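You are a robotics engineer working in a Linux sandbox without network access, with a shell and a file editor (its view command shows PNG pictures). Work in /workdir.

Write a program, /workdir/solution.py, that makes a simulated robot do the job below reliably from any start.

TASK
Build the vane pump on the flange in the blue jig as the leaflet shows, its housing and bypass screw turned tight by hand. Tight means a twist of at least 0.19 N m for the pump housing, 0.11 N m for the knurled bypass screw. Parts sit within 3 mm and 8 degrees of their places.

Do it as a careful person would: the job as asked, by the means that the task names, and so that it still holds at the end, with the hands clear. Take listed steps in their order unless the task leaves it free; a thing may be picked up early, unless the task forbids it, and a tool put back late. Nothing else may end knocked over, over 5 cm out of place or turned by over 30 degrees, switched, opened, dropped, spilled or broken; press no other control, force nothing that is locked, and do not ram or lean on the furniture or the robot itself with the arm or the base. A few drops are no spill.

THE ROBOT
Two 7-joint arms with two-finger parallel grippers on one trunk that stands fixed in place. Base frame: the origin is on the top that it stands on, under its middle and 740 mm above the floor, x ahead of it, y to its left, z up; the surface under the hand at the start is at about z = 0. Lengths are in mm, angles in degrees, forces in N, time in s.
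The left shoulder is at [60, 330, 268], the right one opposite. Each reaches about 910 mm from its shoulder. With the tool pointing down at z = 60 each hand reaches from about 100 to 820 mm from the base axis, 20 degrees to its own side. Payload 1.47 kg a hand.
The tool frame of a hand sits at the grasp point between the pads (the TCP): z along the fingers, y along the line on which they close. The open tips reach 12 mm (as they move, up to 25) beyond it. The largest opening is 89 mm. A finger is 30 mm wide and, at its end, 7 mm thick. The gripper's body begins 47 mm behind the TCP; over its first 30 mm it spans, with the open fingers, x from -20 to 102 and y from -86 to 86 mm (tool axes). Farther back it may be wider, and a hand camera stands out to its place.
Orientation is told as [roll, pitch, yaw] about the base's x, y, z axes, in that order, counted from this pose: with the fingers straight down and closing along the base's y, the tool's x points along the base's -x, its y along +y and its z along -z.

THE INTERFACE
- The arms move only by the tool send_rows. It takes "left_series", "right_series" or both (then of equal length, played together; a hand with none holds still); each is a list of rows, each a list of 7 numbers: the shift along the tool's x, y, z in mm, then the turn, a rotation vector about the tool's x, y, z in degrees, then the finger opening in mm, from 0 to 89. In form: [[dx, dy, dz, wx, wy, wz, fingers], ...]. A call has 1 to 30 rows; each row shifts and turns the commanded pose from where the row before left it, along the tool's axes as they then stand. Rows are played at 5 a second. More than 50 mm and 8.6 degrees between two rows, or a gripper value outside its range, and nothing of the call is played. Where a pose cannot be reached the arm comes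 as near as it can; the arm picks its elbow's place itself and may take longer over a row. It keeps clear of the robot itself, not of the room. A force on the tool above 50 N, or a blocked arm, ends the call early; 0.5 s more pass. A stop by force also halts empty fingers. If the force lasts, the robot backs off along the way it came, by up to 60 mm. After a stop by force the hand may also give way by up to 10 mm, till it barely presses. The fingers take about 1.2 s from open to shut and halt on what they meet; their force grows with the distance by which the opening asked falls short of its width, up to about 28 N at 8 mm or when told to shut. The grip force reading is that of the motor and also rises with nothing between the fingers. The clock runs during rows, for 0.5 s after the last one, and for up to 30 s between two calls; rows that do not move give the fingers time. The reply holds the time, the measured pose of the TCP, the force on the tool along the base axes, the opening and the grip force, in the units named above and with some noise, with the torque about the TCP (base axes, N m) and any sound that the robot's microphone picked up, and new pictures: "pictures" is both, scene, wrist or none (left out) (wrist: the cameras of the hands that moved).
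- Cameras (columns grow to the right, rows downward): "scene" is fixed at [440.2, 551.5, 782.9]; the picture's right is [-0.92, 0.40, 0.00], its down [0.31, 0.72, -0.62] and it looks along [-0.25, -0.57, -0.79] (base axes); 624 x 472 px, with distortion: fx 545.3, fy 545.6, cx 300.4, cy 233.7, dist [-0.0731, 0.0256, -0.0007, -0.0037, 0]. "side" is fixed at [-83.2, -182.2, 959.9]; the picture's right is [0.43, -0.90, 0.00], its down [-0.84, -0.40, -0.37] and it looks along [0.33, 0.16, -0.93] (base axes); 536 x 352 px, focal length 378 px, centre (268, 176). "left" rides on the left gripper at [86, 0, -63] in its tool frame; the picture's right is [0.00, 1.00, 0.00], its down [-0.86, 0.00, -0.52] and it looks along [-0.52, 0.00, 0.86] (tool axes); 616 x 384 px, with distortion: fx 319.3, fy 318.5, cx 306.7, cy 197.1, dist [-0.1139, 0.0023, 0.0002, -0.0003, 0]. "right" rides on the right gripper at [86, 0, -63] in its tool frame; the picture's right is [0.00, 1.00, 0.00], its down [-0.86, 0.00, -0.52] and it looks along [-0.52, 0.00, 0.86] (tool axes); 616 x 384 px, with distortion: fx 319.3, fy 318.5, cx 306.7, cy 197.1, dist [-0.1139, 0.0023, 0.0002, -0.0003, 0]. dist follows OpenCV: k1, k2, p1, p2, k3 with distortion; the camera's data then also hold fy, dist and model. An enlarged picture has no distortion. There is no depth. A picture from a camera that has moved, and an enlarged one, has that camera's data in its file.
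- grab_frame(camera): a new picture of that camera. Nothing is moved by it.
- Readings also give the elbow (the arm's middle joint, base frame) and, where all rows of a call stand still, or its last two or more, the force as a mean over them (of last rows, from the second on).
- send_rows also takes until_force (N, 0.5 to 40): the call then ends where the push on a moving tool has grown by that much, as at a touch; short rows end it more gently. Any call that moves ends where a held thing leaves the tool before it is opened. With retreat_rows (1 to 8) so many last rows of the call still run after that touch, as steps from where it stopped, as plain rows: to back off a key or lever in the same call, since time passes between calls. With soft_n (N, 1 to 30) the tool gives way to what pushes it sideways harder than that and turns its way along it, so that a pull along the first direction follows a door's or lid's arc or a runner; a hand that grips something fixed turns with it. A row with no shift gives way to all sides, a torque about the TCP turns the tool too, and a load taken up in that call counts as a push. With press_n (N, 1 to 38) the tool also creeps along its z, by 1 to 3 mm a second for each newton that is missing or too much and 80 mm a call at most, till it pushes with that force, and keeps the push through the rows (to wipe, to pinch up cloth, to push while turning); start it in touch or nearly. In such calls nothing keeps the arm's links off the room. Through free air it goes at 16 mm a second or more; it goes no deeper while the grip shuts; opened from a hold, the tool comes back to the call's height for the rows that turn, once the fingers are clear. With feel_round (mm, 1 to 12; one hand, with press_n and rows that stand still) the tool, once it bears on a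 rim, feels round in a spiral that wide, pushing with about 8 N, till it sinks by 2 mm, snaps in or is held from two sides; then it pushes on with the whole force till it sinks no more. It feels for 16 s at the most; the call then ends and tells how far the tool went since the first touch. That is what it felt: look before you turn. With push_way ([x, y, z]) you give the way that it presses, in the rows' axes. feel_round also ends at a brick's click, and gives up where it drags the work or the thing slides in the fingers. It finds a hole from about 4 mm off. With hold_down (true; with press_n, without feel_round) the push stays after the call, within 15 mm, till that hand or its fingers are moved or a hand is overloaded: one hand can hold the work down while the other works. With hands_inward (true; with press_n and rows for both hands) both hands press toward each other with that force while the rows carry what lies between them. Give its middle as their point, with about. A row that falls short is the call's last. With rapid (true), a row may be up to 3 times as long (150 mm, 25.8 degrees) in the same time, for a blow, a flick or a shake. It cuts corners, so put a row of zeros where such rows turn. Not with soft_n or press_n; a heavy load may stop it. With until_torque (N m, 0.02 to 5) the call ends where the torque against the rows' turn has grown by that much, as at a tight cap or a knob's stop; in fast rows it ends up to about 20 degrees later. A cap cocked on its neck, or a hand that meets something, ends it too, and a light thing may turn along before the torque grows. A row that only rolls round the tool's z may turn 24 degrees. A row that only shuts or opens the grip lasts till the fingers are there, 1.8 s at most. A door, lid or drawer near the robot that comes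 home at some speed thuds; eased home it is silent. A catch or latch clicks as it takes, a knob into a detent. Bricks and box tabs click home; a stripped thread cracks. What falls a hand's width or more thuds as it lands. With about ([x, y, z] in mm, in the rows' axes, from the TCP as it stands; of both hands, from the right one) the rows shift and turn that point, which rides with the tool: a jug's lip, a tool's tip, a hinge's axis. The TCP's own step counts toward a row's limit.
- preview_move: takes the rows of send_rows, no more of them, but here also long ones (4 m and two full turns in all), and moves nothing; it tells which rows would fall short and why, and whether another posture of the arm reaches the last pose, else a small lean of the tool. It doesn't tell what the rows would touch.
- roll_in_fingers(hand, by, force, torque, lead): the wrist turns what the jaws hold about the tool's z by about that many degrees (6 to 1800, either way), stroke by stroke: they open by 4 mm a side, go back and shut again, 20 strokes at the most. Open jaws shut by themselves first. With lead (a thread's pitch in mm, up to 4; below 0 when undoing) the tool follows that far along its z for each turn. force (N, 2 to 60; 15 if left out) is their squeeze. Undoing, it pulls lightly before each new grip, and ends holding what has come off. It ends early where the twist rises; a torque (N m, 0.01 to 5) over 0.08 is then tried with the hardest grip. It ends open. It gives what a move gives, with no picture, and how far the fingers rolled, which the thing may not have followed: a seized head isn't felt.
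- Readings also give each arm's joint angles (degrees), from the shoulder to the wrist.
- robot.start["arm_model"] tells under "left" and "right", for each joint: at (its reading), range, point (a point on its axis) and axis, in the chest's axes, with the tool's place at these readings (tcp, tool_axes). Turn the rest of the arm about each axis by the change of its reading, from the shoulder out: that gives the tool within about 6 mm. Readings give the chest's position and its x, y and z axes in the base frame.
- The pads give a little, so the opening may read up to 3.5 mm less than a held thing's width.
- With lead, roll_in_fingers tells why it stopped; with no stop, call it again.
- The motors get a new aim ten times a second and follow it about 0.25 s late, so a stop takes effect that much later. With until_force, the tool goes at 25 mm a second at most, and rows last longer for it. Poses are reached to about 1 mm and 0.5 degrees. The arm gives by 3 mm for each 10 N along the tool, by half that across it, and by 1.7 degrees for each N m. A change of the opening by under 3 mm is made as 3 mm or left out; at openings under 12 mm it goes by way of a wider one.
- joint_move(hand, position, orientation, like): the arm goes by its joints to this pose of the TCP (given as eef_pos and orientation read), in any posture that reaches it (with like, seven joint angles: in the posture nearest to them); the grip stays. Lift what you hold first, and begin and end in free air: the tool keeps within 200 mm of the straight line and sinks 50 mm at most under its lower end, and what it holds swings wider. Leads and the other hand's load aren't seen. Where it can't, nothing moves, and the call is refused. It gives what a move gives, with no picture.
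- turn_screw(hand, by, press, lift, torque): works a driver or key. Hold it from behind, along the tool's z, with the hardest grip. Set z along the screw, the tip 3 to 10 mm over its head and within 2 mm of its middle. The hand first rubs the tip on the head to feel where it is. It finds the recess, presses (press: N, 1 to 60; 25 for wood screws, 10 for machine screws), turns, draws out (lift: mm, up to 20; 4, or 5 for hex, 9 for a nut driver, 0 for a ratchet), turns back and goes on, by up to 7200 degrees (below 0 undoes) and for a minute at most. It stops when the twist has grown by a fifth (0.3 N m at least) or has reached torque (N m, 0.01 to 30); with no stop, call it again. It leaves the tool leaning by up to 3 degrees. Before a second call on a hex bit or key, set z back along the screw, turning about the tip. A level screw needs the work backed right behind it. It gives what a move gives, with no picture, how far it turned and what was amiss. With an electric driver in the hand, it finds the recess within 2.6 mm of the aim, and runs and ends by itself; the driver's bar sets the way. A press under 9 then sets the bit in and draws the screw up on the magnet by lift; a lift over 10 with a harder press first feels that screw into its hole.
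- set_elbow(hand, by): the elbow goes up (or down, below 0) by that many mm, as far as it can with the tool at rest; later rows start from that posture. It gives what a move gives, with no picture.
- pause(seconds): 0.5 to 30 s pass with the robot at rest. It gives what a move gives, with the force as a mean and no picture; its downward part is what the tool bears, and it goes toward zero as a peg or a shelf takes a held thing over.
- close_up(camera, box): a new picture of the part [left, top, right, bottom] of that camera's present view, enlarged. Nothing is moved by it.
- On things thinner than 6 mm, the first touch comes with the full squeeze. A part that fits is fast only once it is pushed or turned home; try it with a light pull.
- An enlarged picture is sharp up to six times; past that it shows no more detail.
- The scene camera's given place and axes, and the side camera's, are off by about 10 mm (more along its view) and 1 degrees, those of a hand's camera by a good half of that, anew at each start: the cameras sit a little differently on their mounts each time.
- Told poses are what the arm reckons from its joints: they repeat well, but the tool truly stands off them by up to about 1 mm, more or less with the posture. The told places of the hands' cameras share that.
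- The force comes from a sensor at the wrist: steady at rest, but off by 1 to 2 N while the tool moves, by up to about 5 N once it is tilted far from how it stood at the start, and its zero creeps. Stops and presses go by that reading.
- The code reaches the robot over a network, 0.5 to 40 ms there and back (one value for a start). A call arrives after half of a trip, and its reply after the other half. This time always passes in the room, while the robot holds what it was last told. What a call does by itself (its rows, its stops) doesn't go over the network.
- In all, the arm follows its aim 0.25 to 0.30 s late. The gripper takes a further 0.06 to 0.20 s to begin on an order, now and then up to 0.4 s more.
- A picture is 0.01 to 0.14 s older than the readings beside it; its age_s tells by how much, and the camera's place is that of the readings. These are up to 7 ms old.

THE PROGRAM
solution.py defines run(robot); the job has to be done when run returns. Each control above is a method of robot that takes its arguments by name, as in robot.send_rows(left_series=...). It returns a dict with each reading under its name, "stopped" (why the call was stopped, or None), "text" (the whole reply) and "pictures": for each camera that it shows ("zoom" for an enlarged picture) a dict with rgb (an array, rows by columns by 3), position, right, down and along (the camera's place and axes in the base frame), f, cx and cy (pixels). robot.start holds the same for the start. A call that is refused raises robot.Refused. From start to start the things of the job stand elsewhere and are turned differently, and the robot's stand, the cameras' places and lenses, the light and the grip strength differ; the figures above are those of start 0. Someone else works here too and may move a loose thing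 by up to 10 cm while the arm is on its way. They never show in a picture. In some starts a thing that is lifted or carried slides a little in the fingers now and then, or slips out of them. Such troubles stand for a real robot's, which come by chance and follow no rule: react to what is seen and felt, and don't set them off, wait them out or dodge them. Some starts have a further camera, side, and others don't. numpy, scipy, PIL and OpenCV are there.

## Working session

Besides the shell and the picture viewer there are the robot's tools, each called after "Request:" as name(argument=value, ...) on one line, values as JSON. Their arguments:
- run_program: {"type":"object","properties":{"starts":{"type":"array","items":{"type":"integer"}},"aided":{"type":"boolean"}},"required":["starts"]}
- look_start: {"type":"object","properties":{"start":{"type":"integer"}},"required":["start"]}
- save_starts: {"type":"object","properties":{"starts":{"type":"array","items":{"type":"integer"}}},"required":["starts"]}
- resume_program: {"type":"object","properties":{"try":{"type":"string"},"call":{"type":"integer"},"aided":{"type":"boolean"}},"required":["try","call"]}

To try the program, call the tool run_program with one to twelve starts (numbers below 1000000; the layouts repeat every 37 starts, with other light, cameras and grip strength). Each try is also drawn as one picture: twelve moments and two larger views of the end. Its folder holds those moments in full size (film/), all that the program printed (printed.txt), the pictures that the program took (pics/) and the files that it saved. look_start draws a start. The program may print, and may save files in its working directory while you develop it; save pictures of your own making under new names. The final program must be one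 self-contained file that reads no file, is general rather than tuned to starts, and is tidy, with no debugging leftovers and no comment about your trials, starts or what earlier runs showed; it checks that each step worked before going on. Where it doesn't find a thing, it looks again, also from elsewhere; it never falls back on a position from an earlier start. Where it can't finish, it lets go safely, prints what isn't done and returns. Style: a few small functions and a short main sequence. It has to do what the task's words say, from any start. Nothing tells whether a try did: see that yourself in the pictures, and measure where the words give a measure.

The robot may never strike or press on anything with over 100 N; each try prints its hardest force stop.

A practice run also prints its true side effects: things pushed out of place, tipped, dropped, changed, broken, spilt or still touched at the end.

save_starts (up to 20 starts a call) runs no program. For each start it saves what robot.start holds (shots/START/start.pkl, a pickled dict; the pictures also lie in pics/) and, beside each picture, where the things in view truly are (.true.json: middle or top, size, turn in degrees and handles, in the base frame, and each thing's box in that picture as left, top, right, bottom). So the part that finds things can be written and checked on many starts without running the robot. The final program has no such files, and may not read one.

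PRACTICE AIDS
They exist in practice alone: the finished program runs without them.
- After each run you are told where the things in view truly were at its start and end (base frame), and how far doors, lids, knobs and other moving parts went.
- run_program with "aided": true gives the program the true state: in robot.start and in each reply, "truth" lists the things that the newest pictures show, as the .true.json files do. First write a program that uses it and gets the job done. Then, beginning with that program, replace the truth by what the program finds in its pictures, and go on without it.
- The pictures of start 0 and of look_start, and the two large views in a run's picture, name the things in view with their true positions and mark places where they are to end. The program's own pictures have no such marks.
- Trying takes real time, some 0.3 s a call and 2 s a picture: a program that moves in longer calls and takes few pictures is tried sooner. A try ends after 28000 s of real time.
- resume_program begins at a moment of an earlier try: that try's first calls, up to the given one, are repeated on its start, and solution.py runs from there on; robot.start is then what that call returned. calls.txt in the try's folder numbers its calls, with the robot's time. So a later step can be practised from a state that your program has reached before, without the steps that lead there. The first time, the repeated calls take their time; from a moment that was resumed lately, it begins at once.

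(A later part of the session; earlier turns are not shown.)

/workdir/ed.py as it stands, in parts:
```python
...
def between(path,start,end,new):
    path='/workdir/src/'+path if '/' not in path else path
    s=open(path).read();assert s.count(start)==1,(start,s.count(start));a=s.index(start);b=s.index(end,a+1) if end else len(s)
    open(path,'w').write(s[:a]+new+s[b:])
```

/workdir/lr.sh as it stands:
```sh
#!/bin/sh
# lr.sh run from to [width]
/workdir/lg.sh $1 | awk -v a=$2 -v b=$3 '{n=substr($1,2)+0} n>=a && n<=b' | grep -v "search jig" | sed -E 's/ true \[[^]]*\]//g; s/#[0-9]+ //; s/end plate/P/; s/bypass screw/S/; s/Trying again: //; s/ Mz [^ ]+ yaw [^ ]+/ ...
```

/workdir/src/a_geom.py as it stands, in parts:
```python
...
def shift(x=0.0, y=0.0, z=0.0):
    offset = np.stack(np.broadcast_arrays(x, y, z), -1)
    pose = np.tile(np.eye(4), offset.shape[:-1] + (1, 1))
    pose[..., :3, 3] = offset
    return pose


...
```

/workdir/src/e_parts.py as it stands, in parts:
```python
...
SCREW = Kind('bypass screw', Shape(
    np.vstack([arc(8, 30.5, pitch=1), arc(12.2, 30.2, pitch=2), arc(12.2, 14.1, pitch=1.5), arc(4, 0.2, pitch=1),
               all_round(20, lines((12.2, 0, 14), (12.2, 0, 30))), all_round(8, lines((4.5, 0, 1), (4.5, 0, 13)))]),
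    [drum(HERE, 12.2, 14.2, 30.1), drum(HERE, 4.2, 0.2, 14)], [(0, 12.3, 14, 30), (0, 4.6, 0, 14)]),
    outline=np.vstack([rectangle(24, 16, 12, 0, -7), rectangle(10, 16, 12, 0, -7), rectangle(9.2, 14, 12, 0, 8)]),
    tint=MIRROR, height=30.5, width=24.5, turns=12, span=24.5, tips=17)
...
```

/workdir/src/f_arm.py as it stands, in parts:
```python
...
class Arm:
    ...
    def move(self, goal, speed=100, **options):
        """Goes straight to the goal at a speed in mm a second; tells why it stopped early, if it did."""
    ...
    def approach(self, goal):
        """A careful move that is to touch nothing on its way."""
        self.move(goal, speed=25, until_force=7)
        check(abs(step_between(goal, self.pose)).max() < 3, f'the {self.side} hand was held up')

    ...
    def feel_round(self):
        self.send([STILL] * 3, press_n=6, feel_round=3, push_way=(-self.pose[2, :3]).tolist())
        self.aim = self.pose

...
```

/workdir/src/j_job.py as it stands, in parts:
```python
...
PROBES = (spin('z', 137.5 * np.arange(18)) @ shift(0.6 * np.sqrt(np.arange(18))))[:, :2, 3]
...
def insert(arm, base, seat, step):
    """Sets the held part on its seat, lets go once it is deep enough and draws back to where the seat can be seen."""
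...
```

```bash
cd /workdir && cat src/a_geom.py src/f_arm.py src/i_grasp.py
```

```text
"""Builds the vane pump: end plate, rotor, cam ring, four vanes, end plate, housing, bypass screw.

Poses are 4 x 4 matrices in the base frame, in mm and degrees; most helpers also take stacks of them.
"""
from collections import deque, namedtuple
from contextlib import suppress
from itertools import islice
from statistics import median_low

import cv2
import numpy as np
from scipy import ndimage, signal
from scipy.spatial.transform import Rotation

inv, norm = np.linalg.inv, np.linalg.norm
HERE = np.eye(4)


class Trouble(Exception):
    """A step did not work."""


def check(condition, complaint):
    if not condition:
        raise Trouble(complaint)


# ---------------------------------------------------------------- poses

def shift(x=0.0, y=0.0, z=0.0):
    offset = np.stack(np.broadcast_arrays(x, y, z), -1)
    pose = np.tile(np.eye(4), offset.shape[:-1] + (1, 1))
    pose[..., :3, 3] = offset
    return pose


def spin(axis, degrees):
    angle = np.radians(degrees)
    i, j = {'x': (1, 2), 'y': (2, 0), 'z': (0, 1)}[axis]
    pose = shift(0 * angle)
    pose[..., i, i] = pose[..., j, j] = np.cos(angle)
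    pose[..., j, i], pose[..., i, j] = np.sin(angle), -np.sin(angle)
    return pose


def make_pose(position, rotation):
    pose = shift(*np.transpose(position))
    pose[..., :3, :3] = rotation
    return pose


def from_step(step):
    """The pose given by a shift and a rotation vector."""
    return make_pose(step[..., :3], Rotation.from_rotvec(step[..., 3:], degrees=True).as_matrix())


def moved(pose, frame, step):
    """The pose after a step along and about the axes of the frame."""
    return frame @ from_step(step) @ inv(frame) @ pose


def step_between(start, end):
    """The shift and rotation vector from start to end, in the axes of start."""
    change = inv(start) @ end
    return np.r_[change[:3, 3], Rotation.from_matrix(change[:3, :3]).as_rotvec(degrees=True)]


def place_points(pose, points):
    return np.asarray(points, float) @ np.swapaxes(pose[..., :3, :3], -1, -2) + pose[..., None, :3, 3]


def lean(pose):
    """The angle between the pose's z and straight up."""
    return np.degrees(np.arccos(np.clip(pose[..., 2, 2], -1, 1)))


def heading(vector):
    return np.degrees(np.arctan2(vector[..., 1], vector[..., 0]))


def wrap(angle, period=360):
    return (angle + period / 2) % period - period / 2


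def unit(vector):
    return vector / (norm(vector, axis=-1, keepdims=True) + 1e-12)


def combinations(*values):
    return [axis.ravel() for axis in np.meshgrid(*values, indexing='ij')]

# ---------------------------------------------------------------- moving an arm

STILL, HOVER, PLAY = np.zeros(6), 100, 9
CAMERA_MOUNT = shift(86, 0, -63) @ spin('y', -31) @ spin('z', 90)
EASY_JOINTS = np.array([50, -25, -15, 125, -5, 70, 0])
PARKED = np.array([-60, -20, 0, 110, 0, 80, -90.0])
LOW_AIR = block(HERE, 4000, 4000, -100, 60)


class Arm:
    def __init__(self, robot, side, bench):
        self.robot, self.side, self.bench = robot, side, bench
        self.foot = np.array([60, 330 * SIDES[side]])
        self.other = self.held = self.grip = self.span = self.taken_from = None
        self.opening = 89
        self.load = np.zeros((0, 4))
        self.camera_error = np.eye(4)
        self.read(robot.start)
        self.aim = self.pose
        self.lens = View(robot.start['pictures'][side])
        self.mount = inv(self.pose) @ self.lens.told

    def read(self, reply):
        turn = Rotation.from_euler('xyz', reply[f'{self.side}_orientation'], degrees=True).as_matrix()
        self.pose = make_pose(reply[f'{self.side}_eef_pos'], turn) @ FINGERS_DOWN
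        self.joints = np.array(reply[f'{self.side}_joint angles'], float)
        self.force = np.array(reply[f'{self.side}_wrist_force'], float)
        self.moment = np.array(reply[f'{self.side}_moment'], float)
        self.width = reply[f'{self.side}_grip_width']
        return reply['stopped']

    def view_of(self, picture):
        fingers = [block(self.pose @ shift(y=sign * (self.width / 2 + 7)), 32, 15, -50, tip_reach(self.width) + 0.5)
                   for sign in (1, -1)]
        return View(picture, self.camera_error, fingers)

    def picture(self):
        return self.view_of(self.robot.grab_frame(camera=self.side)['pictures'][self.side])

    def close_up(self, point, radius):
        """An enlarged picture of what lies within the radius of the point."""
        self.lens.pose = self.pose @ self.mount @ self.camera_error
        half = np.clip(radius * self.lens.pixels_per_mm(point), 20, self.lens.size[1] / 2 - 1)
        middle = np.clip(self.lens.project(point), half, self.lens.size - 1 - half)
        box = [int(value) for value in np.r_[middle - half, middle + half]]
        return self.view_of(self.robot.close_up(camera=self.side, box=box)['pictures']['zoom'])

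    def send(self, steps, **options):
        rows = [[*map(float, step), float(self.opening)] for step in steps]
        for first in range(0, len(rows), 30):
            stopped = self.read(self.robot.send_rows(**{f'{self.side}_series': rows[first:first + 30]}, **options))
            if stopped:
                return stopped
        return None

    def move(self, goal, speed=100, **options):
        """Goes straight to the goal at a speed in mm a second; tells why it stopped early, if it did."""
        start, step = self.aim, step_between(self.aim, goal)
        count = int(max(norm(step[:3]) * 5 / speed, norm(step[3:]) / 8)) + 1
        way = [from_step(step * k / count) for k in range(count + 1)]
        stopped = self.send([step_between(*pair) for pair in zip(way, way[1:])] + [STILL], **options)
        share = step_between(start, self.pose)[:3] @ step[:3] / max(step[:3] @ step[:3], 1e-6)
        self.aim = start @ from_step(step * share) if stopped else goal
        if abs(step_between(self.aim, self.pose)).max() > 4:
            self.aim = self.pose
        self.check_hold()
        return stopped

    def approach(self, goal):
        """A careful move that is to touch nothing on its way."""
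        self.move(goal, speed=25, until_force=7)
        check(abs(step_between(goal, self.pose)).max() < 3, f'the {self.side} hand was held up')

    def touch_down(self, depth):
        self.move(shift(z=-depth) @ self.aim, speed=5, until_force=3)

    def roll(self, angle, pace, **options):
        stopped = self.send([[0, 0, 0, 0, 0, pace]] * (angle // pace), **options)
        self.aim = self.pose if stopped else self.aim @ spin('z', angle)
        return stopped

    def feel_round(self):
        self.send([STILL] * 3, press_n=6, feel_round=3, push_way=(-self.pose[2, :3]).tolist())
        self.aim = self.pose

    def set_opening(self, opening):
        self.opening = opening
        self.send([STILL] * 3)

    def take(self, thing, grip):
        self.span = thing.span()
        self.set_opening(max(self.span - 12, 0))
        sag = step_between(thing.pose @ grip, self.pose)
        self.held, self.grip, self.taken_from = thing, grip @ shift(sag[0], 0, sag[2]), thing.pose
        thing.hands += 1
        hull = hull_points(drum(inv(grip), thing.kind.width / 2, 0, thing.kind.height))[::3]
        self.load = np.c_[hull, np.zeros(len(hull))]
        self.check_hold()

    def check_hold(self):
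        if self.held and abs(self.width - self.span) > 2.5:
            name = self.held.kind.name
            self.release()
            raise Trouble(f'the {name} is not between the fingers')

    def release(self):
        self.held.pose = self.pose @ inv(self.grip)
        self.set_opening(self.span + PLAY)
        self.held.hands -= 1
        self.held, self.load = None, np.zeros((0, 4))

    def set_down(self, pose):
        self.travel(above(pose @ self.grip, HOVER), pose @ self.grip)
        self.move(pose @ self.grip, speed=25, until_force=5)
        self.release()
        self.move(above(self.aim, HOVER))

    def rise(self):
        if self.aim[2, 3] < 150:
            self.move(above(self.aim, 170 - self.aim[2, 3]))

    def withdraw(self):
        """Sets what the hand holds back where it came from, and takes the hand up into free air."""
        with suppress(Trouble):
            self.rise()
            if self.held:
                self.set_down(self.taken_from)
        self.rise()

    def is_parked(self):
        return abs(self.joints - PARKED).max() < 10

    def effort(self, point):
        return (norm(point[:2] - self.foot) / 400) ** 2 + 0.4 * self.is_parked()

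    def gaps(self, joints, in_transit=True):
        """For each posture, its gap to the room and the other arm, and its gap to the arm's own links."""
        frames = link_frames(self.side, joints)
        links = link_balls(self.side, frames)
        hand = place_balls(frames[6], np.vstack([hand_balls(self.width), self.load]))
        own = np.minimum(gap_between_balls(np.concatenate(links[4:] + [hand], -2), np.concatenate(links[:2], -2)),
                         gap_between_balls(hand, links[4]) + 10)
        other_frames = link_frames(self.other.side, self.other.joints if in_transit or self.other.held else PARKED)
        other = np.vstack(link_balls(self.other.side, other_frames) + [place_balls(other_frames[6], hand_balls(89)[6::4])])
        room = gap_to_solids(np.concatenate(links[1:] + [hand] * in_transit, -2), self.bench.solids() + [LOW_AIR] * in_transit)
        return np.minimum(room, gap_between_balls(np.concatenate(links[1:] + [hand], -2), other)), own

    def ease(self, joints):
        """1 for postures with room to move in every way, 0 or less for those with none."""
        frames = link_frames(self.side, joints)
        room, own = self.gaps(joints, in_transit=False)
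        margin = np.minimum(joints - JOINT_LOW, JOINT_HIGH - joints) / [15, 15, 15, 12, 15, 15, 25]
        agility = np.linalg.svd(jacobian(self.side, frames), compute_uv=False)[:, -1]
        return np.min([(room - 8) / 30, (own - 13) / 30, margin.min(-1) - 0.2, (agility - 0.08) / 0.2,
                       (frames[2][:, 2, 3] - 250) / 150], 0).clip(max=1)

    def posture_for(self, poses):
        """The best posture at the first pose from which the tool can go straight through the rest, and its ease."""
        joints = np.vstack([self.joints, SEEDS])
        ease = np.ones(len(joints))
        for pose in poses[::-1]:
            joints, solved = solve_joints(self.side, pose, joints)
            if not solved.any():
                return None, 0
            joints = joints[solved]
            ease = np.minimum(ease[solved], self.ease(joints))
        swing = norm(joints - self.joints, axis=1) / (300 if self.held else 1500)
        best = np.argmax(ease - swing - norm((joints - EASY_JOINTS)[:, :6], axis=1) / 700 - 2 * (ease < 0.1))
        return (joints[best], ease[best]) if ease[best] > 0 else (None, 0)

    def way_is_free(self, start, end):
        share = np.linspace(0, 1, int(abs(end - start).max() / 3) + 3)
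        room, own = self.gaps(start + share[:, None] * (end - start))
        from_ends = np.minimum(share, 1 - share) * abs(end - start).max()
        nearer = np.where(share < 0.5, 0, -1)
        return ((room > np.minimum(room[nearer] - 3 + from_ends, 25)) & (own > np.minimum(own[nearer] - 3, 25))).all()

    def extend(self, ways, posture):
        """Adds a way to the posture, from where the ways begin or from the nearest of their ends, if one is free."""
        for way in ways[:1] + sorted(ways[1:], key=lambda way: norm(way[-1] - posture))[:1]:
            if self.way_is_free(way[-1], posture):
                ways.append(way + [posture])
                return True
        return False

    def ways_to(self, goal):
        """Postures by way of which free, straight joint moves lead to the goal, the most direct first."""
        if self.way_is_free(self.joints, goal):
            yield [goal]
        detours = np.random.default_rng(0).normal(size=(400, 7)) * np.linspace(4, 70, 400)[:, None]
        middles = np.clip((self.joints + goal) / 2 + detours, JOINT_LOW + 10, JOINT_HIGH - 10)
        room, own = self.gaps(middles)
        trees = [[self.joints]], [[goal]]
        for middle in middles[(room > 35) & (own > 20)]:
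            if all([self.extend(tree, middle) for tree in trees]):
                yield trees[0][-1][1:] + trees[1][-1][-2::-1]

    def jump(self, goal):
        """A straight joint move, halved until the tool keeps near the straight line; tells whether the robot took it."""
        tools = link_frames(self.side, np.linspace(self.joints, goal, 9))[6]
        path = tools[:, :3, 3]
        swing = norm(path - np.linspace(path[0], path[-1], 9), axis=1).max()
        if swing < 120 and path[:, 2].min() > path[::8, 2].min() - 30:
            angles = Rotation.from_matrix((tools[-1] @ FINGERS_DOWN)[:3, :3]).as_euler('xyz', degrees=True)
            with suppress(self.robot.Refused):
                stopped = self.read(self.robot.joint_move(hand=self.side, position=path[-1].tolist(),
                                                          orientation=angles.tolist(), like=goal.tolist()))
                self.aim = self.pose if stopped else tools[-1]
                self.check_hold()
                check(not stopped, f'the {self.side} arm was stopped: {stopped}')
                return True
        return abs(goal - self.joints).max() > 15 and self.jump((self.joints + goal) / 2) and self.jump(goal)

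    def go(self, goal):
        check(any(all(map(self.jump, way)) for way in islice(self.ways_to(goal), 4)), f'the {self.side} arm has no free way')

    def park(self):
        if not self.is_parked():
            self.go(PARKED)

    def travel(self, *poses):
        """Goes to the first pose, in a posture that suits the rest as well."""
        goal, _ = self.posture_for(poses)
        check(goal is not None, f'the {self.side} arm cannot reach {poses[-1][:3, 3].round()}')
        if not self.other.held:
            self.other.park()
        self.go(goal)

    def try_travel(self, pose):
        """Goes to the pose if that lies in free air and within reach; tells whether it did."""
        if gap_to_solids(place_balls(pose, hand_balls(self.width)), self.bench.solids() + [LOW_AIR]) < 20:
            return False
        try:
            self.travel(pose)
        except Trouble:
            return False
        return True


def viewing_pose(point, distance, yaw, slant):
    """The tool pose whose camera looks at the point, along the yaw and slanted from straight down."""
    camera = shift(*point) @ spin('z', yaw) @ spin('y', 180 - slant) @ spin('z', 90) @ shift(z=-distance)
    return camera @ inv(CAMERA_MOUNT)



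# ---------------------------------------------------------------- choosing a grip

def above(pose, height):
    """The tool pose raised as straight up as it can go without a sideways move of the jaws."""
    across = pose[..., :3, 1]
    return shift(*np.moveaxis(height * unit([0, 0, 1] - across * across[..., 2:]), -1, 0)) @ pose


def righted(pose, share=1):
    """The tool pose turned about the TCP by that share of the way to fingers down."""
    turn = unit(np.cross(pose[:3, 2], [0, 0, -1])) * (180 - lean(pose)) * share
    return moved(pose, shift(*pose[:3, 3]), np.r_[0, 0, 0, turn])


def way_in(pose, height):
    """From an upright lookout above the tool pose down to it."""
    return [righted(above(pose, height), share) for share in np.linspace(1, 0, 1 + int(190 - lean(pose)) // 25)] + [pose]


def hand_gap(poses, opening, solids):
    return gap_to_solids(place_balls(poses, hand_balls(opening)), solids)


def awkwardness(poses, thing, bench):
    """0 for upright tool poses with room all round, more for slanted or tight ones, infinite where there is no room."""
    span, solids = thing.span(), solids_near(bench.solids(thing) + COLUMNS, poses[..., :3, 3].reshape(-1, 3).mean(0), 280)
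    fits = np.min([hand_gap(shift(z=1) @ poses, width, solids) for width in (span, span + PLAY)], 0) > 0.3
    room = np.zeros(fits.shape)
    room[fits] = np.min([hand_gap(above(poses[fits], height), span + PLAY, solids) for height in (5, 15, 35, 70)], 0)
    return np.where(room > 2.5, 4 * (1 - room.clip(0, 12) / 12) ** 2 + (180 - lean(poses)) / min(span + 4, 30), np.inf)


def upright_grips(kind, slants=(0, 15, 30)):
    """Tool poses in the part's frame, slanted about the fingers' lowest corner."""
    around, slant, roll = combinations(np.arange(0, 360, 180 if kind is VANE else 15), slants, [0, 180])
    corner = spin('z', around) @ shift(np.interp(slant, [0, 30], [min(kind.width / 2 + 2, 15), 5]), 0, kind.tips)
    return corner @ FINGERS_DOWN @ spin('y', slant) @ shift(15, 0, -tip_reach(kind.span)) @ spin('z', roll)


def lying_grips(thing, turns, slants, asides, depth):
    """Tool poses in the part's frame, at a slant to its axis, with the part aside from the fingers' middle and so deep."""
    turn, slant, aside, roll = combinations(turns, slants, asides, [0, 180])
    pivot = spin('z', thing.uppermost() + turn) @ shift(z=thing.kind.tips + 5)
    return pivot @ FINGERS_DOWN @ spin('y', slant) @ shift(aside, 0, depth - tip_reach(thing.span())) @ spin('z', roll)


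def grips_on(thing):
    """Sets of grips for the part as it stands or lies, the firmest set first."""
    if lean(thing.pose) < 45:
        return [upright_grips(thing.kind)]
    if lean(thing.pose) > 135:
        return [lying_grips(thing, np.arange(0, 360, 30), [120, 140], [-5, -2], 1.5)]
    return [lying_grips(thing, [-12, 0, 12], [40, 55, 70, 90, 110], [-8, 0, 5, 8, 10], depth) for depth in (7, 4)]


def choose_among(grips, arms, thing, goals, attempt):
    """The arm, the grip and the number of the goal that suit both taking the part and setting it there, if any do.

    The later the attempt, the more the choice is left to chance.
    """
    for failed in arms[0].bench.failed_grips:
        grips = grips[(abs(thing.pose @ grips - failed) / [0.4, 0.4, 0.4, 20]).max((1, 2)) > 1]
    costs = awkwardness(thing.pose @ grips, thing, arms[0].bench)
    costs += np.random.default_rng(attempt).uniform(0, 0.4 * attempt, len(grips))
    grips, costs = grips[costs < np.inf], costs[costs < np.inf]
    if not len(grips):
        return None
    costs = (costs + awkwardness(goals[:, None] @ grips, thing, arms[0].bench)
             + np.array([arm.effort(thing.middle()) for arm in arms])[:, None, None])
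    best, least, strains = None, np.inf, {}

    def strain(arm, poses):
        key = (arm.side, *(poses[-1] * [50, 50, 50, 0.1]).round().ravel())
        if key not in strains:
            joints, ease = arm.posture_for(poses)
            strains[key] = 4 * (1 - ease) ** 2 + (abs(joints[4]) > 90) if ease > 0.1 else np.inf
        return strains[key]

    for a, goal, g in zip(*np.unravel_index(np.argsort(costs, axis=None), costs.shape)):
        cost = costs[a, goal, g]
        if cost >= least - 0.3:
            break
        cost += strain(arms[a], [above(thing.pose @ grips[g], HOVER), thing.pose @ grips[g]])
        if cost < least - 0.1:
            cost += strain(arms[a], way_in(goals[goal] @ grips[g], 70))
            if cost < least:
                best, least = (arms[a], grips[g], goal), cost
    return best


def choose_grip(arms, thing, goals, attempt):
    return next(filter(None, (choose_among(grips, arms, thing, goals, attempt) for grips in grips_on(thing))), None)
```

```bash
cd /workdir && cat src/e_parts.py; ./lr.sh 035_start36 355 386; ./lr.sh 035_start30 225 275
```

```text
# ---------------------------------------------------------------- the things of the job

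class Kind(namedtuple('Kind', 'name shape outline tint height width turns span tips', defaults=[0, 0])):
    """A sort of thing. It looks the same at so many turns about its z.

    The jaws close on it at the span, with their tips so far above its foot.
    """

    @property
    def radius(self):
        return np.hypot(self.width, self.height) / 2

    @property
    def symmetries(self):
        return spin('z', np.arange(self.turns) * 360 / self.turns)

    def tilted(self, angle):
        """Its pose when it is tilted about its middle and touches a level top."""
        pose = spin('x', angle) @ shift(z=-self.height / 2)
        return shift(z=self.width / 2 * pose[2, 1] + abs(pose[2, 3])) @ pose


JIG_MIDDLE, PIN_X, PORT_X, BOARD_TOP = 17.4, 24.4, 72, 8
BLUE, WHITE, CARBON, STEEL = (0.05, -0.55, 0.33), (0.32, 0.24, 0.06), (0.3, -0.65, 0.12), (0.27, -0.1, 0.06)
BRONZE, BRASS, MIRROR = (0.56, -0.37, -0.23), (0.46, -0.05, -0.34), None


def mirrored(*edges):
    return np.vstack([np.vstack(edges), np.vstack(edges) * [1, -1, 1, 1, -1, 1]])


def at_both_ends(height, *edges):
    return np.vstack([*edges, place_edges(shift(z=height) @ spin('x', 180), np.vstack(edges))])


def box_skin(size):
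    """Points on the faces of a box, each with a normal as long as the area that it stands for."""
    faces = []
    for normal in np.eye(3):
        shares = [[-0.5, 0.5] if across else np.linspace(-0.5, 0.5, 2 * (length // 2) + 1)[1::2]
                  for across, length in zip(normal, size)]
        points = np.transpose(combinations(*shares)) * size
        faces.append(np.c_[points, np.tile(normal * size.prod() / size / len(points), (len(points), 1))])
    return np.vstack(faces)


JIG_PLATE = rectangle(185.2, 124, 10.5, JIG_MIDDLE, pitch=5)
JIG = Kind('jig', Shape(
    np.vstack([JIG_PLATE, arc(28.4, 44.5), arc(40, 25.3), arc(39, 26.9), arc(2.55, 83.6),
               arc(15.9, 32, PORT_X, pitch=2), arc(6.5, 32, PORT_X), arc(5.4, 30.9, PORT_X),
               all_round(2, arc(1.2, 80.7, PIN_X), rectangle(19.6, 20.5, 31, 0, 47.5, pitch=4)),
               mirrored(lines((38, 12.1, 28.6), (58, 12.1, 28.6)))]),
    [block(shift(JIG_MIDDLE), 186, 124, 0, 10.5), drum(HERE, 39.5, 0, 25), drum(HERE, 34, 0, 32), drum(HERE, 28.5, 0, 43.5),
     drum(shift(PORT_X), 15.7, 0, 30.5), block(shift(3), 130, 24, 0, 27.5), block(HERE, 21, 116, 0, 30),
     drum(shift(0, 49), 6, 0, 35), drum(shift(0, -49), 6, 0, 35), block(spin('z', 45), 8, 8, 0, 74),
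     drum(HERE, 3.5, 0, 83), drum(shift(PIN_X), 2, 0, 80.5), drum(shift(-PIN_X), 2, 0, 80.5),
     *[drum(shift(JIG_MIDDLE + x, y), 6, 10, 14) for x in (-82, 82) for y in (-51, 51)]],
    [(PIN_X, 2, 44, 80), (-PIN_X, 2, 44, 80), (0, 3.5, 75, 82)]),
    outline=JIG_PLATE, tint=BLUE, height=84, width=170, turns=1)

BOARD_EDGE = rectangle(189, 189, BOARD_TOP, pitch=4)
BOARD = Kind('kitting board', Shape(BOARD_EDGE, [block(HERE, 190, 190, 0, BOARD_TOP)], []),
             outline=BOARD_EDGE, tint=WHITE, height=BOARD_TOP, width=210, turns=4)
RACK = BOARD._replace(name='rack', shape=Shape(
    BOARD_EDGE, [block(shift(-54), 27, 160, 8, 15), drum(shift(39, -60), 12.5, 0, 23)], []))
POCKETS = shift(-54, np.array([60, 20, -20, -60]), BOARD_TOP)

LEAFLET_FOOT = lines((60, 210, 2), (-96, 210, 2), (-96, -210, 2), (60, -210, 2), pitch=5)
LEAFLET = Kind('leaflet', Shape(
    lines((57, 210, 265), (-96, 210, 2), (-96, -210, 2), (57, -210, 265), pitch=5),
    [block(shift(-97) @ spin('y', 30) @ shift(85) @ spin('z', 90), 440, 170, *part) for part in ((0, 40), (40, 315))], []),
    outline=LEAFLET_FOOT, tint=WHITE, height=265, width=380, turns=1)

PLATE_FACE = np.vstack([arc(28.25, 9), arc(7, 9), all_round(
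    2, arc(12.5, 9, span=(55, 125), pitch=1.2), arc(18, 9, span=(55, 125), pitch=1.2),
    mirrored(lines((7.2, 10.2, 9), (10.3, 14.7, 9), pitch=1)))])
PLATE = Kind('end plate', Shape(
    at_both_ends(9, PLATE_FACE, all_round(2, arc(3.2, 9, PIN_X), arc(2.4, 8.2, PIN_X))),
    [drum(HERE, 28.3, 0.8, 8.2)], [(0, 28.7, 1, 8)]),
    outline=PLATE_FACE, tint=CARBON, height=9, width=57.3, turns=2, span=57.3, tips=2)

RING_FACE = np.vstack([arc(28.2, 22.4), arc(20.4, 22.4)])
RING = Kind('cam ring', Shape(
    at_both_ends(22.3, RING_FACE, all_round(2, arc(3.1, 22.4, PIN_X), arc(2.4, 21.6, PIN_X))),
    [drum(HERE, 28.3, 0.7, 21.6)], [(0, 28.7, 1, 21)]),
    outline=RING_FACE, tint=BRONZE, height=22.4, width=57.3, turns=2, span=57.3, tips=6)

ROTOR_FACE = np.vstack([rectangle(8.7, 8.7, 21.4, pitch=1.5), all_round(
    4, arc(18.2, 21.8, span=(10, 80), pitch=2),
    lines((17.8, 2.45, 21.6), (7.25, 2.45, 21.6), (7.25, -2.45, 21.6), (17.8, -2.45, 21.6), pitch=1.4))])
ROTOR = Kind('rotor', Shape(
    at_both_ends(21.9, ROTOR_FACE), [drum(HERE, 18.2, 0.5, 21.4)], [(0, 18.3, 1, 21)]),
    outline=ROTOR_FACE, tint=STEEL, height=22, width=36.6, turns=4, span=36.5, tips=9)

VANE = Kind('vane', Shape(
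    np.vstack([rectangle(10.6, 3.6, 21.7, pitch=1), rectangle(10.6, 3.6, 0.3, pitch=1),
               all_round(2, mirrored(lines((5.3, 1.8, 0), (5.3, 1.8, 22), pitch=1)))]),
    [block(HERE, 10.8, 3.8, 0.3, 21.7)], [], place_edges(shift(z=11), box_skin(np.array([11, 4, 22])))),
    outline=rectangle(11, 22, 4), tint=CARBON, height=22, width=11, turns=2, span=4, tips=12)
END_FOR_END = shift(z=22) @ spin('x', 180)

HOUSING = Kind('housing', Shape(
    np.vstack([arc(31.45, 55.2), arc(33.45, 53.1), arc(33.4, 0.5),
               all_round(6, lines((17.5, 0, 69.2), (8.75, 15.15, 69.2), pitch=1.2))]),
    [drum(HERE, 33.3, 0.5, 53), drum(HERE, 31.3, 1, 55), drum(HERE, 17, 1, 69)], [(0, 33.5, 1, 52)]),
    outline=arc(32.5, 54), tint=BRASS, height=69.2, width=66.9, turns=6, span=66.9, tips=25)

SCREW = Kind('bypass screw', Shape(
    np.vstack([arc(8, 30.5, pitch=1), arc(12.2, 30.2, pitch=2), arc(12.2, 14.1, pitch=1.5), arc(4, 0.2, pitch=1),
               all_round(20, lines((12.2, 0, 14), (12.2, 0, 30))), all_round(8, lines((4.5, 0, 1), (4.5, 0, 13)))]),
    [drum(HERE, 12.2, 14.2, 30.1), drum(HERE, 4.2, 0.2, 14)], [(0, 12.3, 14, 30), (0, 4.6, 0, 14)]),
    outline=np.vstack([rectangle(24, 16, 12, 0, -7), rectangle(10, 16, 12, 0, -7), rectangle(9.2, 14, 12, 0, 8)]),
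    tint=MIRROR, height=30.5, width=24.5, turns=12, span=24.5, tips=17)


class Thing:
    def __init__(self, kind, pose, fitted=False):
        self.kind, self.pose, self.fitted, self.hands = kind, pose, fitted, 0

    def middle(self):
        return (self.pose @ shift(z=self.kind.height / 2))[:3, 3]

    def solids(self):
        return place_solids(self.pose, self.kind.shape.solids)

    def uppermost(self):
        """The angle about its own z of the side that is turned up."""
        angle = heading(self.pose[2, :2])
        return 90 * round(angle / 90) if self.kind is VANE else angle

    def span(self):
        on_its_face = self.kind is VANE and lean(self.pose) >= 45 and abs(self.uppermost()) == 90
        return self.kind.width if on_its_face else self.kind.span

    def rest(self):
        """The pose to give it on a level top: upright, unless it is upside down or a slim part that lies."""
        lying = self.kind.tilted(90) @ spin('z', 90 - self.uppermost())
        return lying if lean(self.pose) > (45 if self.kind.width < 30 else 135) else HERE


class Bench:
    """What is known of the things on the bench; room that has not been seen yet counts as taken."""

    def __init__(self):
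        self.things, self.bins, self.failed_grips = [], [], deque(maxlen=4)
        self.mat = self.first_sight = None

    def loose(self, kind):
        return [thing for thing in self.things if thing.kind is kind and not thing.fitted]

    def first(self, kind):
        return next(thing for thing in self.things if thing.kind is kind)

    def part_at(self, point):
        return any(solids_near(thing.solids(), point, 1) for thing in self.things if thing.kind.span)

    def forget(self, gone):
        self.things = [thing for thing in self.things if thing is not gone]

    def solids(self, without=None):
        solids = ROOM + FIXED_SOLIDS + self.bins
        if not self.loose(LEAFLET):
            solids.append(block(shift(400) @ spin('y', 30) @ shift(150), 300, 1000, -100, 310))
        return solids + [solid for thing in self.things if thing is not without and not thing.hands for solid in thing.solids()]

    def floor_under(self, point, radius):
        """The height at which a ball that falls from the point first meets something."""
        heights = np.arange(0, 100, 2)
        return heights[gap_at(shift(*point[:2], heights + radius)[:, :3, 3], self.solids()) < radius + 1].max()

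    def cover(self, without=None):
        """What is known to stand on the bench, but for the flat things that parts may lie on."""
        solids = [solid for thing in self.things if thing is not without for solid in thing.solids()]
        return FIXED_SOLIDS + COLUMNS + self.bins + [solid for solid in solids if solid.half[0] < 10 * solid.half[2]]
c356 UF8 [296 -110 56] F [-0 0 -0] w 24 STOP 
c358 UF8 [297 -106 60] F [-1 0 0] w 24 STOP 
c360 UF8 [295 -107 60] F [-1 -0 0] w 24 STOP 
c362 UF8 [296 -110 56] F [-1 -0 0] w 24 STOP 
c364 UF8 [297 -105 60] F [-1 0 0] w 24 STOP 
c366 UF8 [294 -107 60] F [-1 0 0] w 24 STOP 
c368 UF8 [298 -107 60] F [-1 -0 1] w 24 STOP 
c370 UF8 [294 -105 61] F [-0 0 0] w 24 STOP 
c372 UF8 [296 -110 56] F [-0 -0 0] w 24 STOP 
c374 UF8 [298 -105 61] F [-0 -0 1] w 24 STOP 
c376 UF8 [294 -106 61] F [-1 0 0] w 24 STOP 
c377 'feel_round': 3 [295 -110 56] F [0 0 0] w 24 sank
c378 UF12 [295 -110 55] F [-0 -1 9] w 24 None 
c381 search S 0.45 [-0 0 0 0 0 -5] [296 -105 85] lean 40 err [0 -1 2] yaw 5 tilt 42
c386 UF8 [298 -109 58] F [-1 -0 0] w 24 STOP 
c225 refused joint_move  [359 79 318] [-48 40 -173] [95 -23 -31 143 72 -6 -40]
c229 search rotor 0.74 [-0 0 0 0 0 1] [300 78 64] err [0 -1 0] yaw 2
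c232 UF12 [287 66 113] F [-0 0 -0] w 4 STOP 
c233 'feel_round': 3 [290 67 107] F [-0 -0 1] w 4 sank
c234 UF12 [289 68 107] F [-0 -0 0] w 4 STOP 
c237 search rotor 0.79 [0 0 0 0 0 -0] [300 79 64] err [0 -0 0] yaw 1
c240 UF12 [287 67 112] F [0 0 -0] w 4 STOP 
c241 'feel_round': 3 [290 68 107] F [0 -0 1] w 4 sank
c242 UF12 [290 69 107] F [-1 -3 8] w 4 None 
c245 search rotor 0.78 [-0 0 0 0 0 -0] [300 79 64] err [0 -0 0]
c248 UF12 [287 67 111] F [0 0 0] w 4 STOP 
c249 'feel_round': 3 [290 70 107] F [0 -0 1] w 4 sank
c250 UF12 [290 70 107] F [-2 -4 9] w 4 None 
c252 >>> the vane 4 does not go in
c252 refused joint_move  [360 79 333] [-49 41 -175] [93 -24 -28 143 71 -7 -39]
c254 refused joint_move  [185 -229 146] [0 0 -166] [117 -51 -47 160 141 -65 -93]
c254 refused joint_move  [353 -69 239] [-32 33 175] [104 -37 -37 152 104 -36 -64]
c258 UF5 [185 -229 53] F [0 0 0] w 4 STOP 
c264 recognise vane 2 [192 -227 14] 0.45 [195 -225 19] lean 70 err [0 0 -0] yaw 5 tilt 71
c264 GRIP vane right slant 75 yaw -167
c266 search vane 0.58 [0 -0 0 0 0 -0] [195 -226 19] lean 70 err [0 -0 -0] yaw 4 tilt 71
```

```bash
cd /workdir && cat > p1.py <<'EOF'
from ed import *
between('src/j_job.py', 'def lower(arm, seated, step):', 'def insert(arm, base, seat, step):', '''def dab_in(arm, seated, step):
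    """Sets the held part down at one spot after another, till it gets deep enough or well below the rim that it has felt."""
    deep_enough = step.drop
    for x, y in PROBES:
        arm.move(shift(x, y, step.entry + 3) @ seated)
        arm.move(shift(x, y, step.drop - 3) @ seated, speed=6, until_force=8)
        height = (arm.pose - seated)[2, 3]
        if height <= deep_enough:
            return True
        deep_enough = max(deep_enough, height - 3.5)
    return False


def lower(arm, seated, step):
    """Lowers the held part toward the seated tool pose and feels for the way in; tells whether it got deep enough.

    The screw sits so lightly between the finger tips that it is rubbed round only as a last resort.
    """
    def height():
        return (arm.pose - seated)[2, 3]

    arm.approach(shift(z=step.entry + 5) @ seated)
    if step.kind is not SCREW:
        arm.move(shift(z=step.drop - 3) @ seated, speed=12, until_force=12)
    elif dab_in(arm, seated, step):
        return True
    if height() > step.drop:
        arm.feel_round()
        arm.move(shift(z=step.drop - 3 - height()) @ arm.aim, speed=12, until_force=12)
    return height() <= step.drop


''')
EOF
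cat ed.py; grep -c "def dab_in" src/j_job.py; cat tail_dbg.py; cat tr.sh; cat lr.sh
```

```text
def sub(path,*pairs):
    path='/workdir/src/'+path if '/' not in path else path
    s=open(path).read()
    for a,b in pairs:
        assert s.count(a)==1,(path,a,s.count(a))
        s=s.replace(a,b)
    open(path,'w').write(s)
def between(path,start,end,new):
    path='/workdir/src/'+path if '/' not in path else path
    s=open(path).read();assert s.count(start)==1,(start,s.count(start));a=s.index(start);b=s.index(end,a+1) if end else len(s)
    open(path,'w').write(s[:a]+new+s[b:])
0


# ---- debug
import pickle, time as _time
np.set_printoptions(precision=1, suppress=True, linewidth=200)
_LOG, _VIEWS, _T0, _ST = [], [], _time.time(), dict(depth=0, truth=[], t=0)
_F, _print = open('log.txt', 'w'), print
def _p(*a): _print(f"[{_ST['t']:.0f}|{_time.time()-_T0:.0f}|c{_ST.get('n',0)}]", *a, file=_F, flush=True)
def print(text):
    _p('>>>', text)
    if not text.startswith('Trying'): _print(text)
def _kind(shape): return next(k.name for k in (JIG, BOARD, LEAFLET, PLATE, RING, ROTOR, VANE, HOUSING, SCREW) if k.shape.edges is shape.edges)
def _vs(pose, name):
    K = next(k for k in (JIG, BOARD, LEAFLET, PLATE, RING, ROTOR, VANE, HOUSING, SCREW) if k.name == name); m = Thing(K, pose).middle()
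    c = [t for t in _ST['truth'] if t['name'].endswith(name)]
    s = f'{m} lean {lean(pose):.0f}'
    if not c: return s
    t = min(c, key=lambda t: norm(t['centre'] - m))
    return s + f" err {m - t['centre']} yaw {wrap(heading(pose[:3, 0]) - t['yaw'], 360 / K.turns):.0f} tilt {t.get('tilt')}"
def _true(frame, name):
    c = [place_points(inv(frame), [t['centre']])[0] for t in _ST['truth'] if t['name'].endswith(name)]
    return f'true {min(c, key=norm)}' if c else ''
_view_of = Arm.view_of
def _v(self, picture):
    v = _view_of(self, picture); v.id = len(_VIEWS)
    _VIEWS.append((self, {**{k: a for k, a in v.__dict__.items() if k not in ("tones", "field", "rgb", "fingers", "dark")}, 'fingers': [tuple(s) for s in v.fingers], 'png': cv2.imencode('.png', v.rgb)[1], 'truth': _ST['truth'], 'side': self.side, 'call': _ST.get('n')}))
    return v
Arm.view_of = _v
_search, _recognise, _scan, _run, _choose, _calibrate = search, recognise, scan, run, choose_among, calibrate
def search(shape, pose, frame, views, spread, cover=()):
    r = _search(shape, pose, frame, views, spread, cover)
    if not _ST['depth']:
        _LOG.append(('search', _kind(shape), pose, frame, [v.id for v in views], spread, [tuple(s) for s in cover], r))
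        _p(f' #{len(_LOG)-1} search', _kind(shape), f'{r[0]:.2f}', step_between(frame, r[1] @ inv(pose) @ frame), _vs(r[1], _kind(shape)), _true(frame, _kind(shape)))
    return r
def recognise(kind, spot, views, cover):
    _ST['depth'] += 1; r = _recognise(kind, spot, views, cover); _ST['depth'] -= 1
    _LOG.append(('recognise', kind.name, spot, spot, [v.id for v in views], None, [tuple(s) for s in cover], r))
    _p(f' #{len(_LOG)-1} recognise', kind.name, len(views), spot[:3, 3], f'{r[0]:.2f}', _vs(r[1], kind.name)); return r
_rv = recognise_vane
def recognise_vane(spot, views, cover):
    _ST['depth'] += 1; r = _rv(spot, views, cover); _ST['depth'] -= 1
    _LOG.append(('recognise', 'vane', spot, spot, [v.id for v in views], None, [tuple(s) for s in cover], r))
    _p(f' #{len(_LOG)-1} recognise vane', len(views), spot[:3, 3], f'{r[0]:.2f}', _vs(r[1], 'vane')); return r
def calibrate(arm, spot):
    n = len(_VIEWS); _ST['depth'] += 1
    try: r = _calibrate(arm, spot)
    finally: _ST['depth'] -= 1
    _LOG.append(('calibrate', 'jig', spot, spot, list(range(n, len(_VIEWS))), None, [], (1, r)))
    _p(' calibrate', arm.side, step_between(HERE, arm.camera_error), r[:2, 3], f'{heading(r[:3, 0]):.1f}'); return r
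def scan(views, cover, kind, *a, **k):
    r = _scan(views, cover, kind, *a, **k)
    _LOG.append(('scan', kind.name, None, None, [v.id for v in views], tuple(a[0]), [tuple(s) for s in cover], r[:10]))
    _p(f' #{len(_LOG)-1} scan', kind.name, len(views), ' '.join(f'{m:.2f}@{p[0,3]:.0f},{p[1,3]:.0f}' for m, p in r[:4])); return r
def choose_among(grips, arms, thing, *a):
    r = _choose(grips, arms, thing, *a)
    if not r: return None
    G = thing.pose @ r[1]
    _p('GRIP', thing.kind.name, r[0].side, f'slant {180 - lean(r[1]):.0f} yaw {heading(-G[:3, 0]):.0f}'); return r
_bins = find_bins
def find_bins(*a):
    r = _bins(*a); _p('bins', [(s.pose[:2, 3], s.half[:2]) for s in r]); return r
class _Spy:
    def __init__(s, r): s.r, s.start, s.Refused = r, r.start, r.Refused
    def __getattr__(s, name):
        def call(**kw):
            try: o = getattr(s.r, name)(**kw)
            except s.Refused as e: _p('  refused', name, str(e)[:30], *[np.round(kw[k]) for k in ('position', 'orientation', 'like') if k in kw]); raise
            _ST['n'] = _ST.get('n', 0) + 1; _ST['t'] = o.get('time', _ST['t'])
            if o.get('truth') and o.get('pictures'): _ST['truth'] = o['truth']
            side = kw.get('hand') or ('left' if 'left_series' in kw else 'right')
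            if o.get('stopped') or kw.get('until_force', 0) > 7 or 'sound' in o:
                _p('  ', name, {k: v for k, v in kw.items() if k[:3] in ('unt', 'fee')}, np.array(o[f'{side}_eef_pos']), 'F', np.array(o[f'{side}_wrist_force']), 'Mz', o[f'{side}_moment'][2], 'yaw', o[f'{side}_orientation'][2], 'w', o[f'{side}_grip_width'], str(o.get('stopped')).split(';')[0].split('): ')[-1][:150], o.get('sound', ''))
            return o
        return call
def run(robot):
    try: _run(_Spy(robot))
    finally:
        _p('END')
        pickle.dump(dict(log=_LOG, views=[{**d, 'pose': d['told'] @ a.camera_error} for a, d in _VIEWS]), open('save.pkl', 'wb'))
#!/bin/sh
for d in /workdir/runs/$1_start*; do k=$(basename $d); echo "== $k"; ./lg.sh $k | grep -E ">>>|left the tool" | grep -vE "pump is built|is not between" | sed -E 's/>>> (Trying again: )?(the )?//; s/ F .*left the tool/ LEFT/; s/\{\} //' | cut -c1-90 | head -${2:-12} | tr '\n' ';'; echo; done
#!/bin/sh
# lr.sh run from to [width]
/workdir/lg.sh $1 | awk -v a=$2 -v b=$3 '{n=substr($1,2)+0} n>=a && n<=b' | grep -v "search jig" | sed -E 's/ true \[[^]]*\]//g; s/#[0-9]+ //; s/end plate/P/; s/bypass screw/S/; s/Trying again: //; s/ Mz [^ ]+ yaw [^ ]+//; s/it sank and bears.*/sank/; s/it found no way there; nothing//; s/[{}]//g; s/.until_force.: /UF/; s/\.[0-9]([] ])/\1/g' | awk '!($2=="search" && $1==p){print} {p=($2=="search")?$1:""}' | cut -c1-${4:-120}
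```

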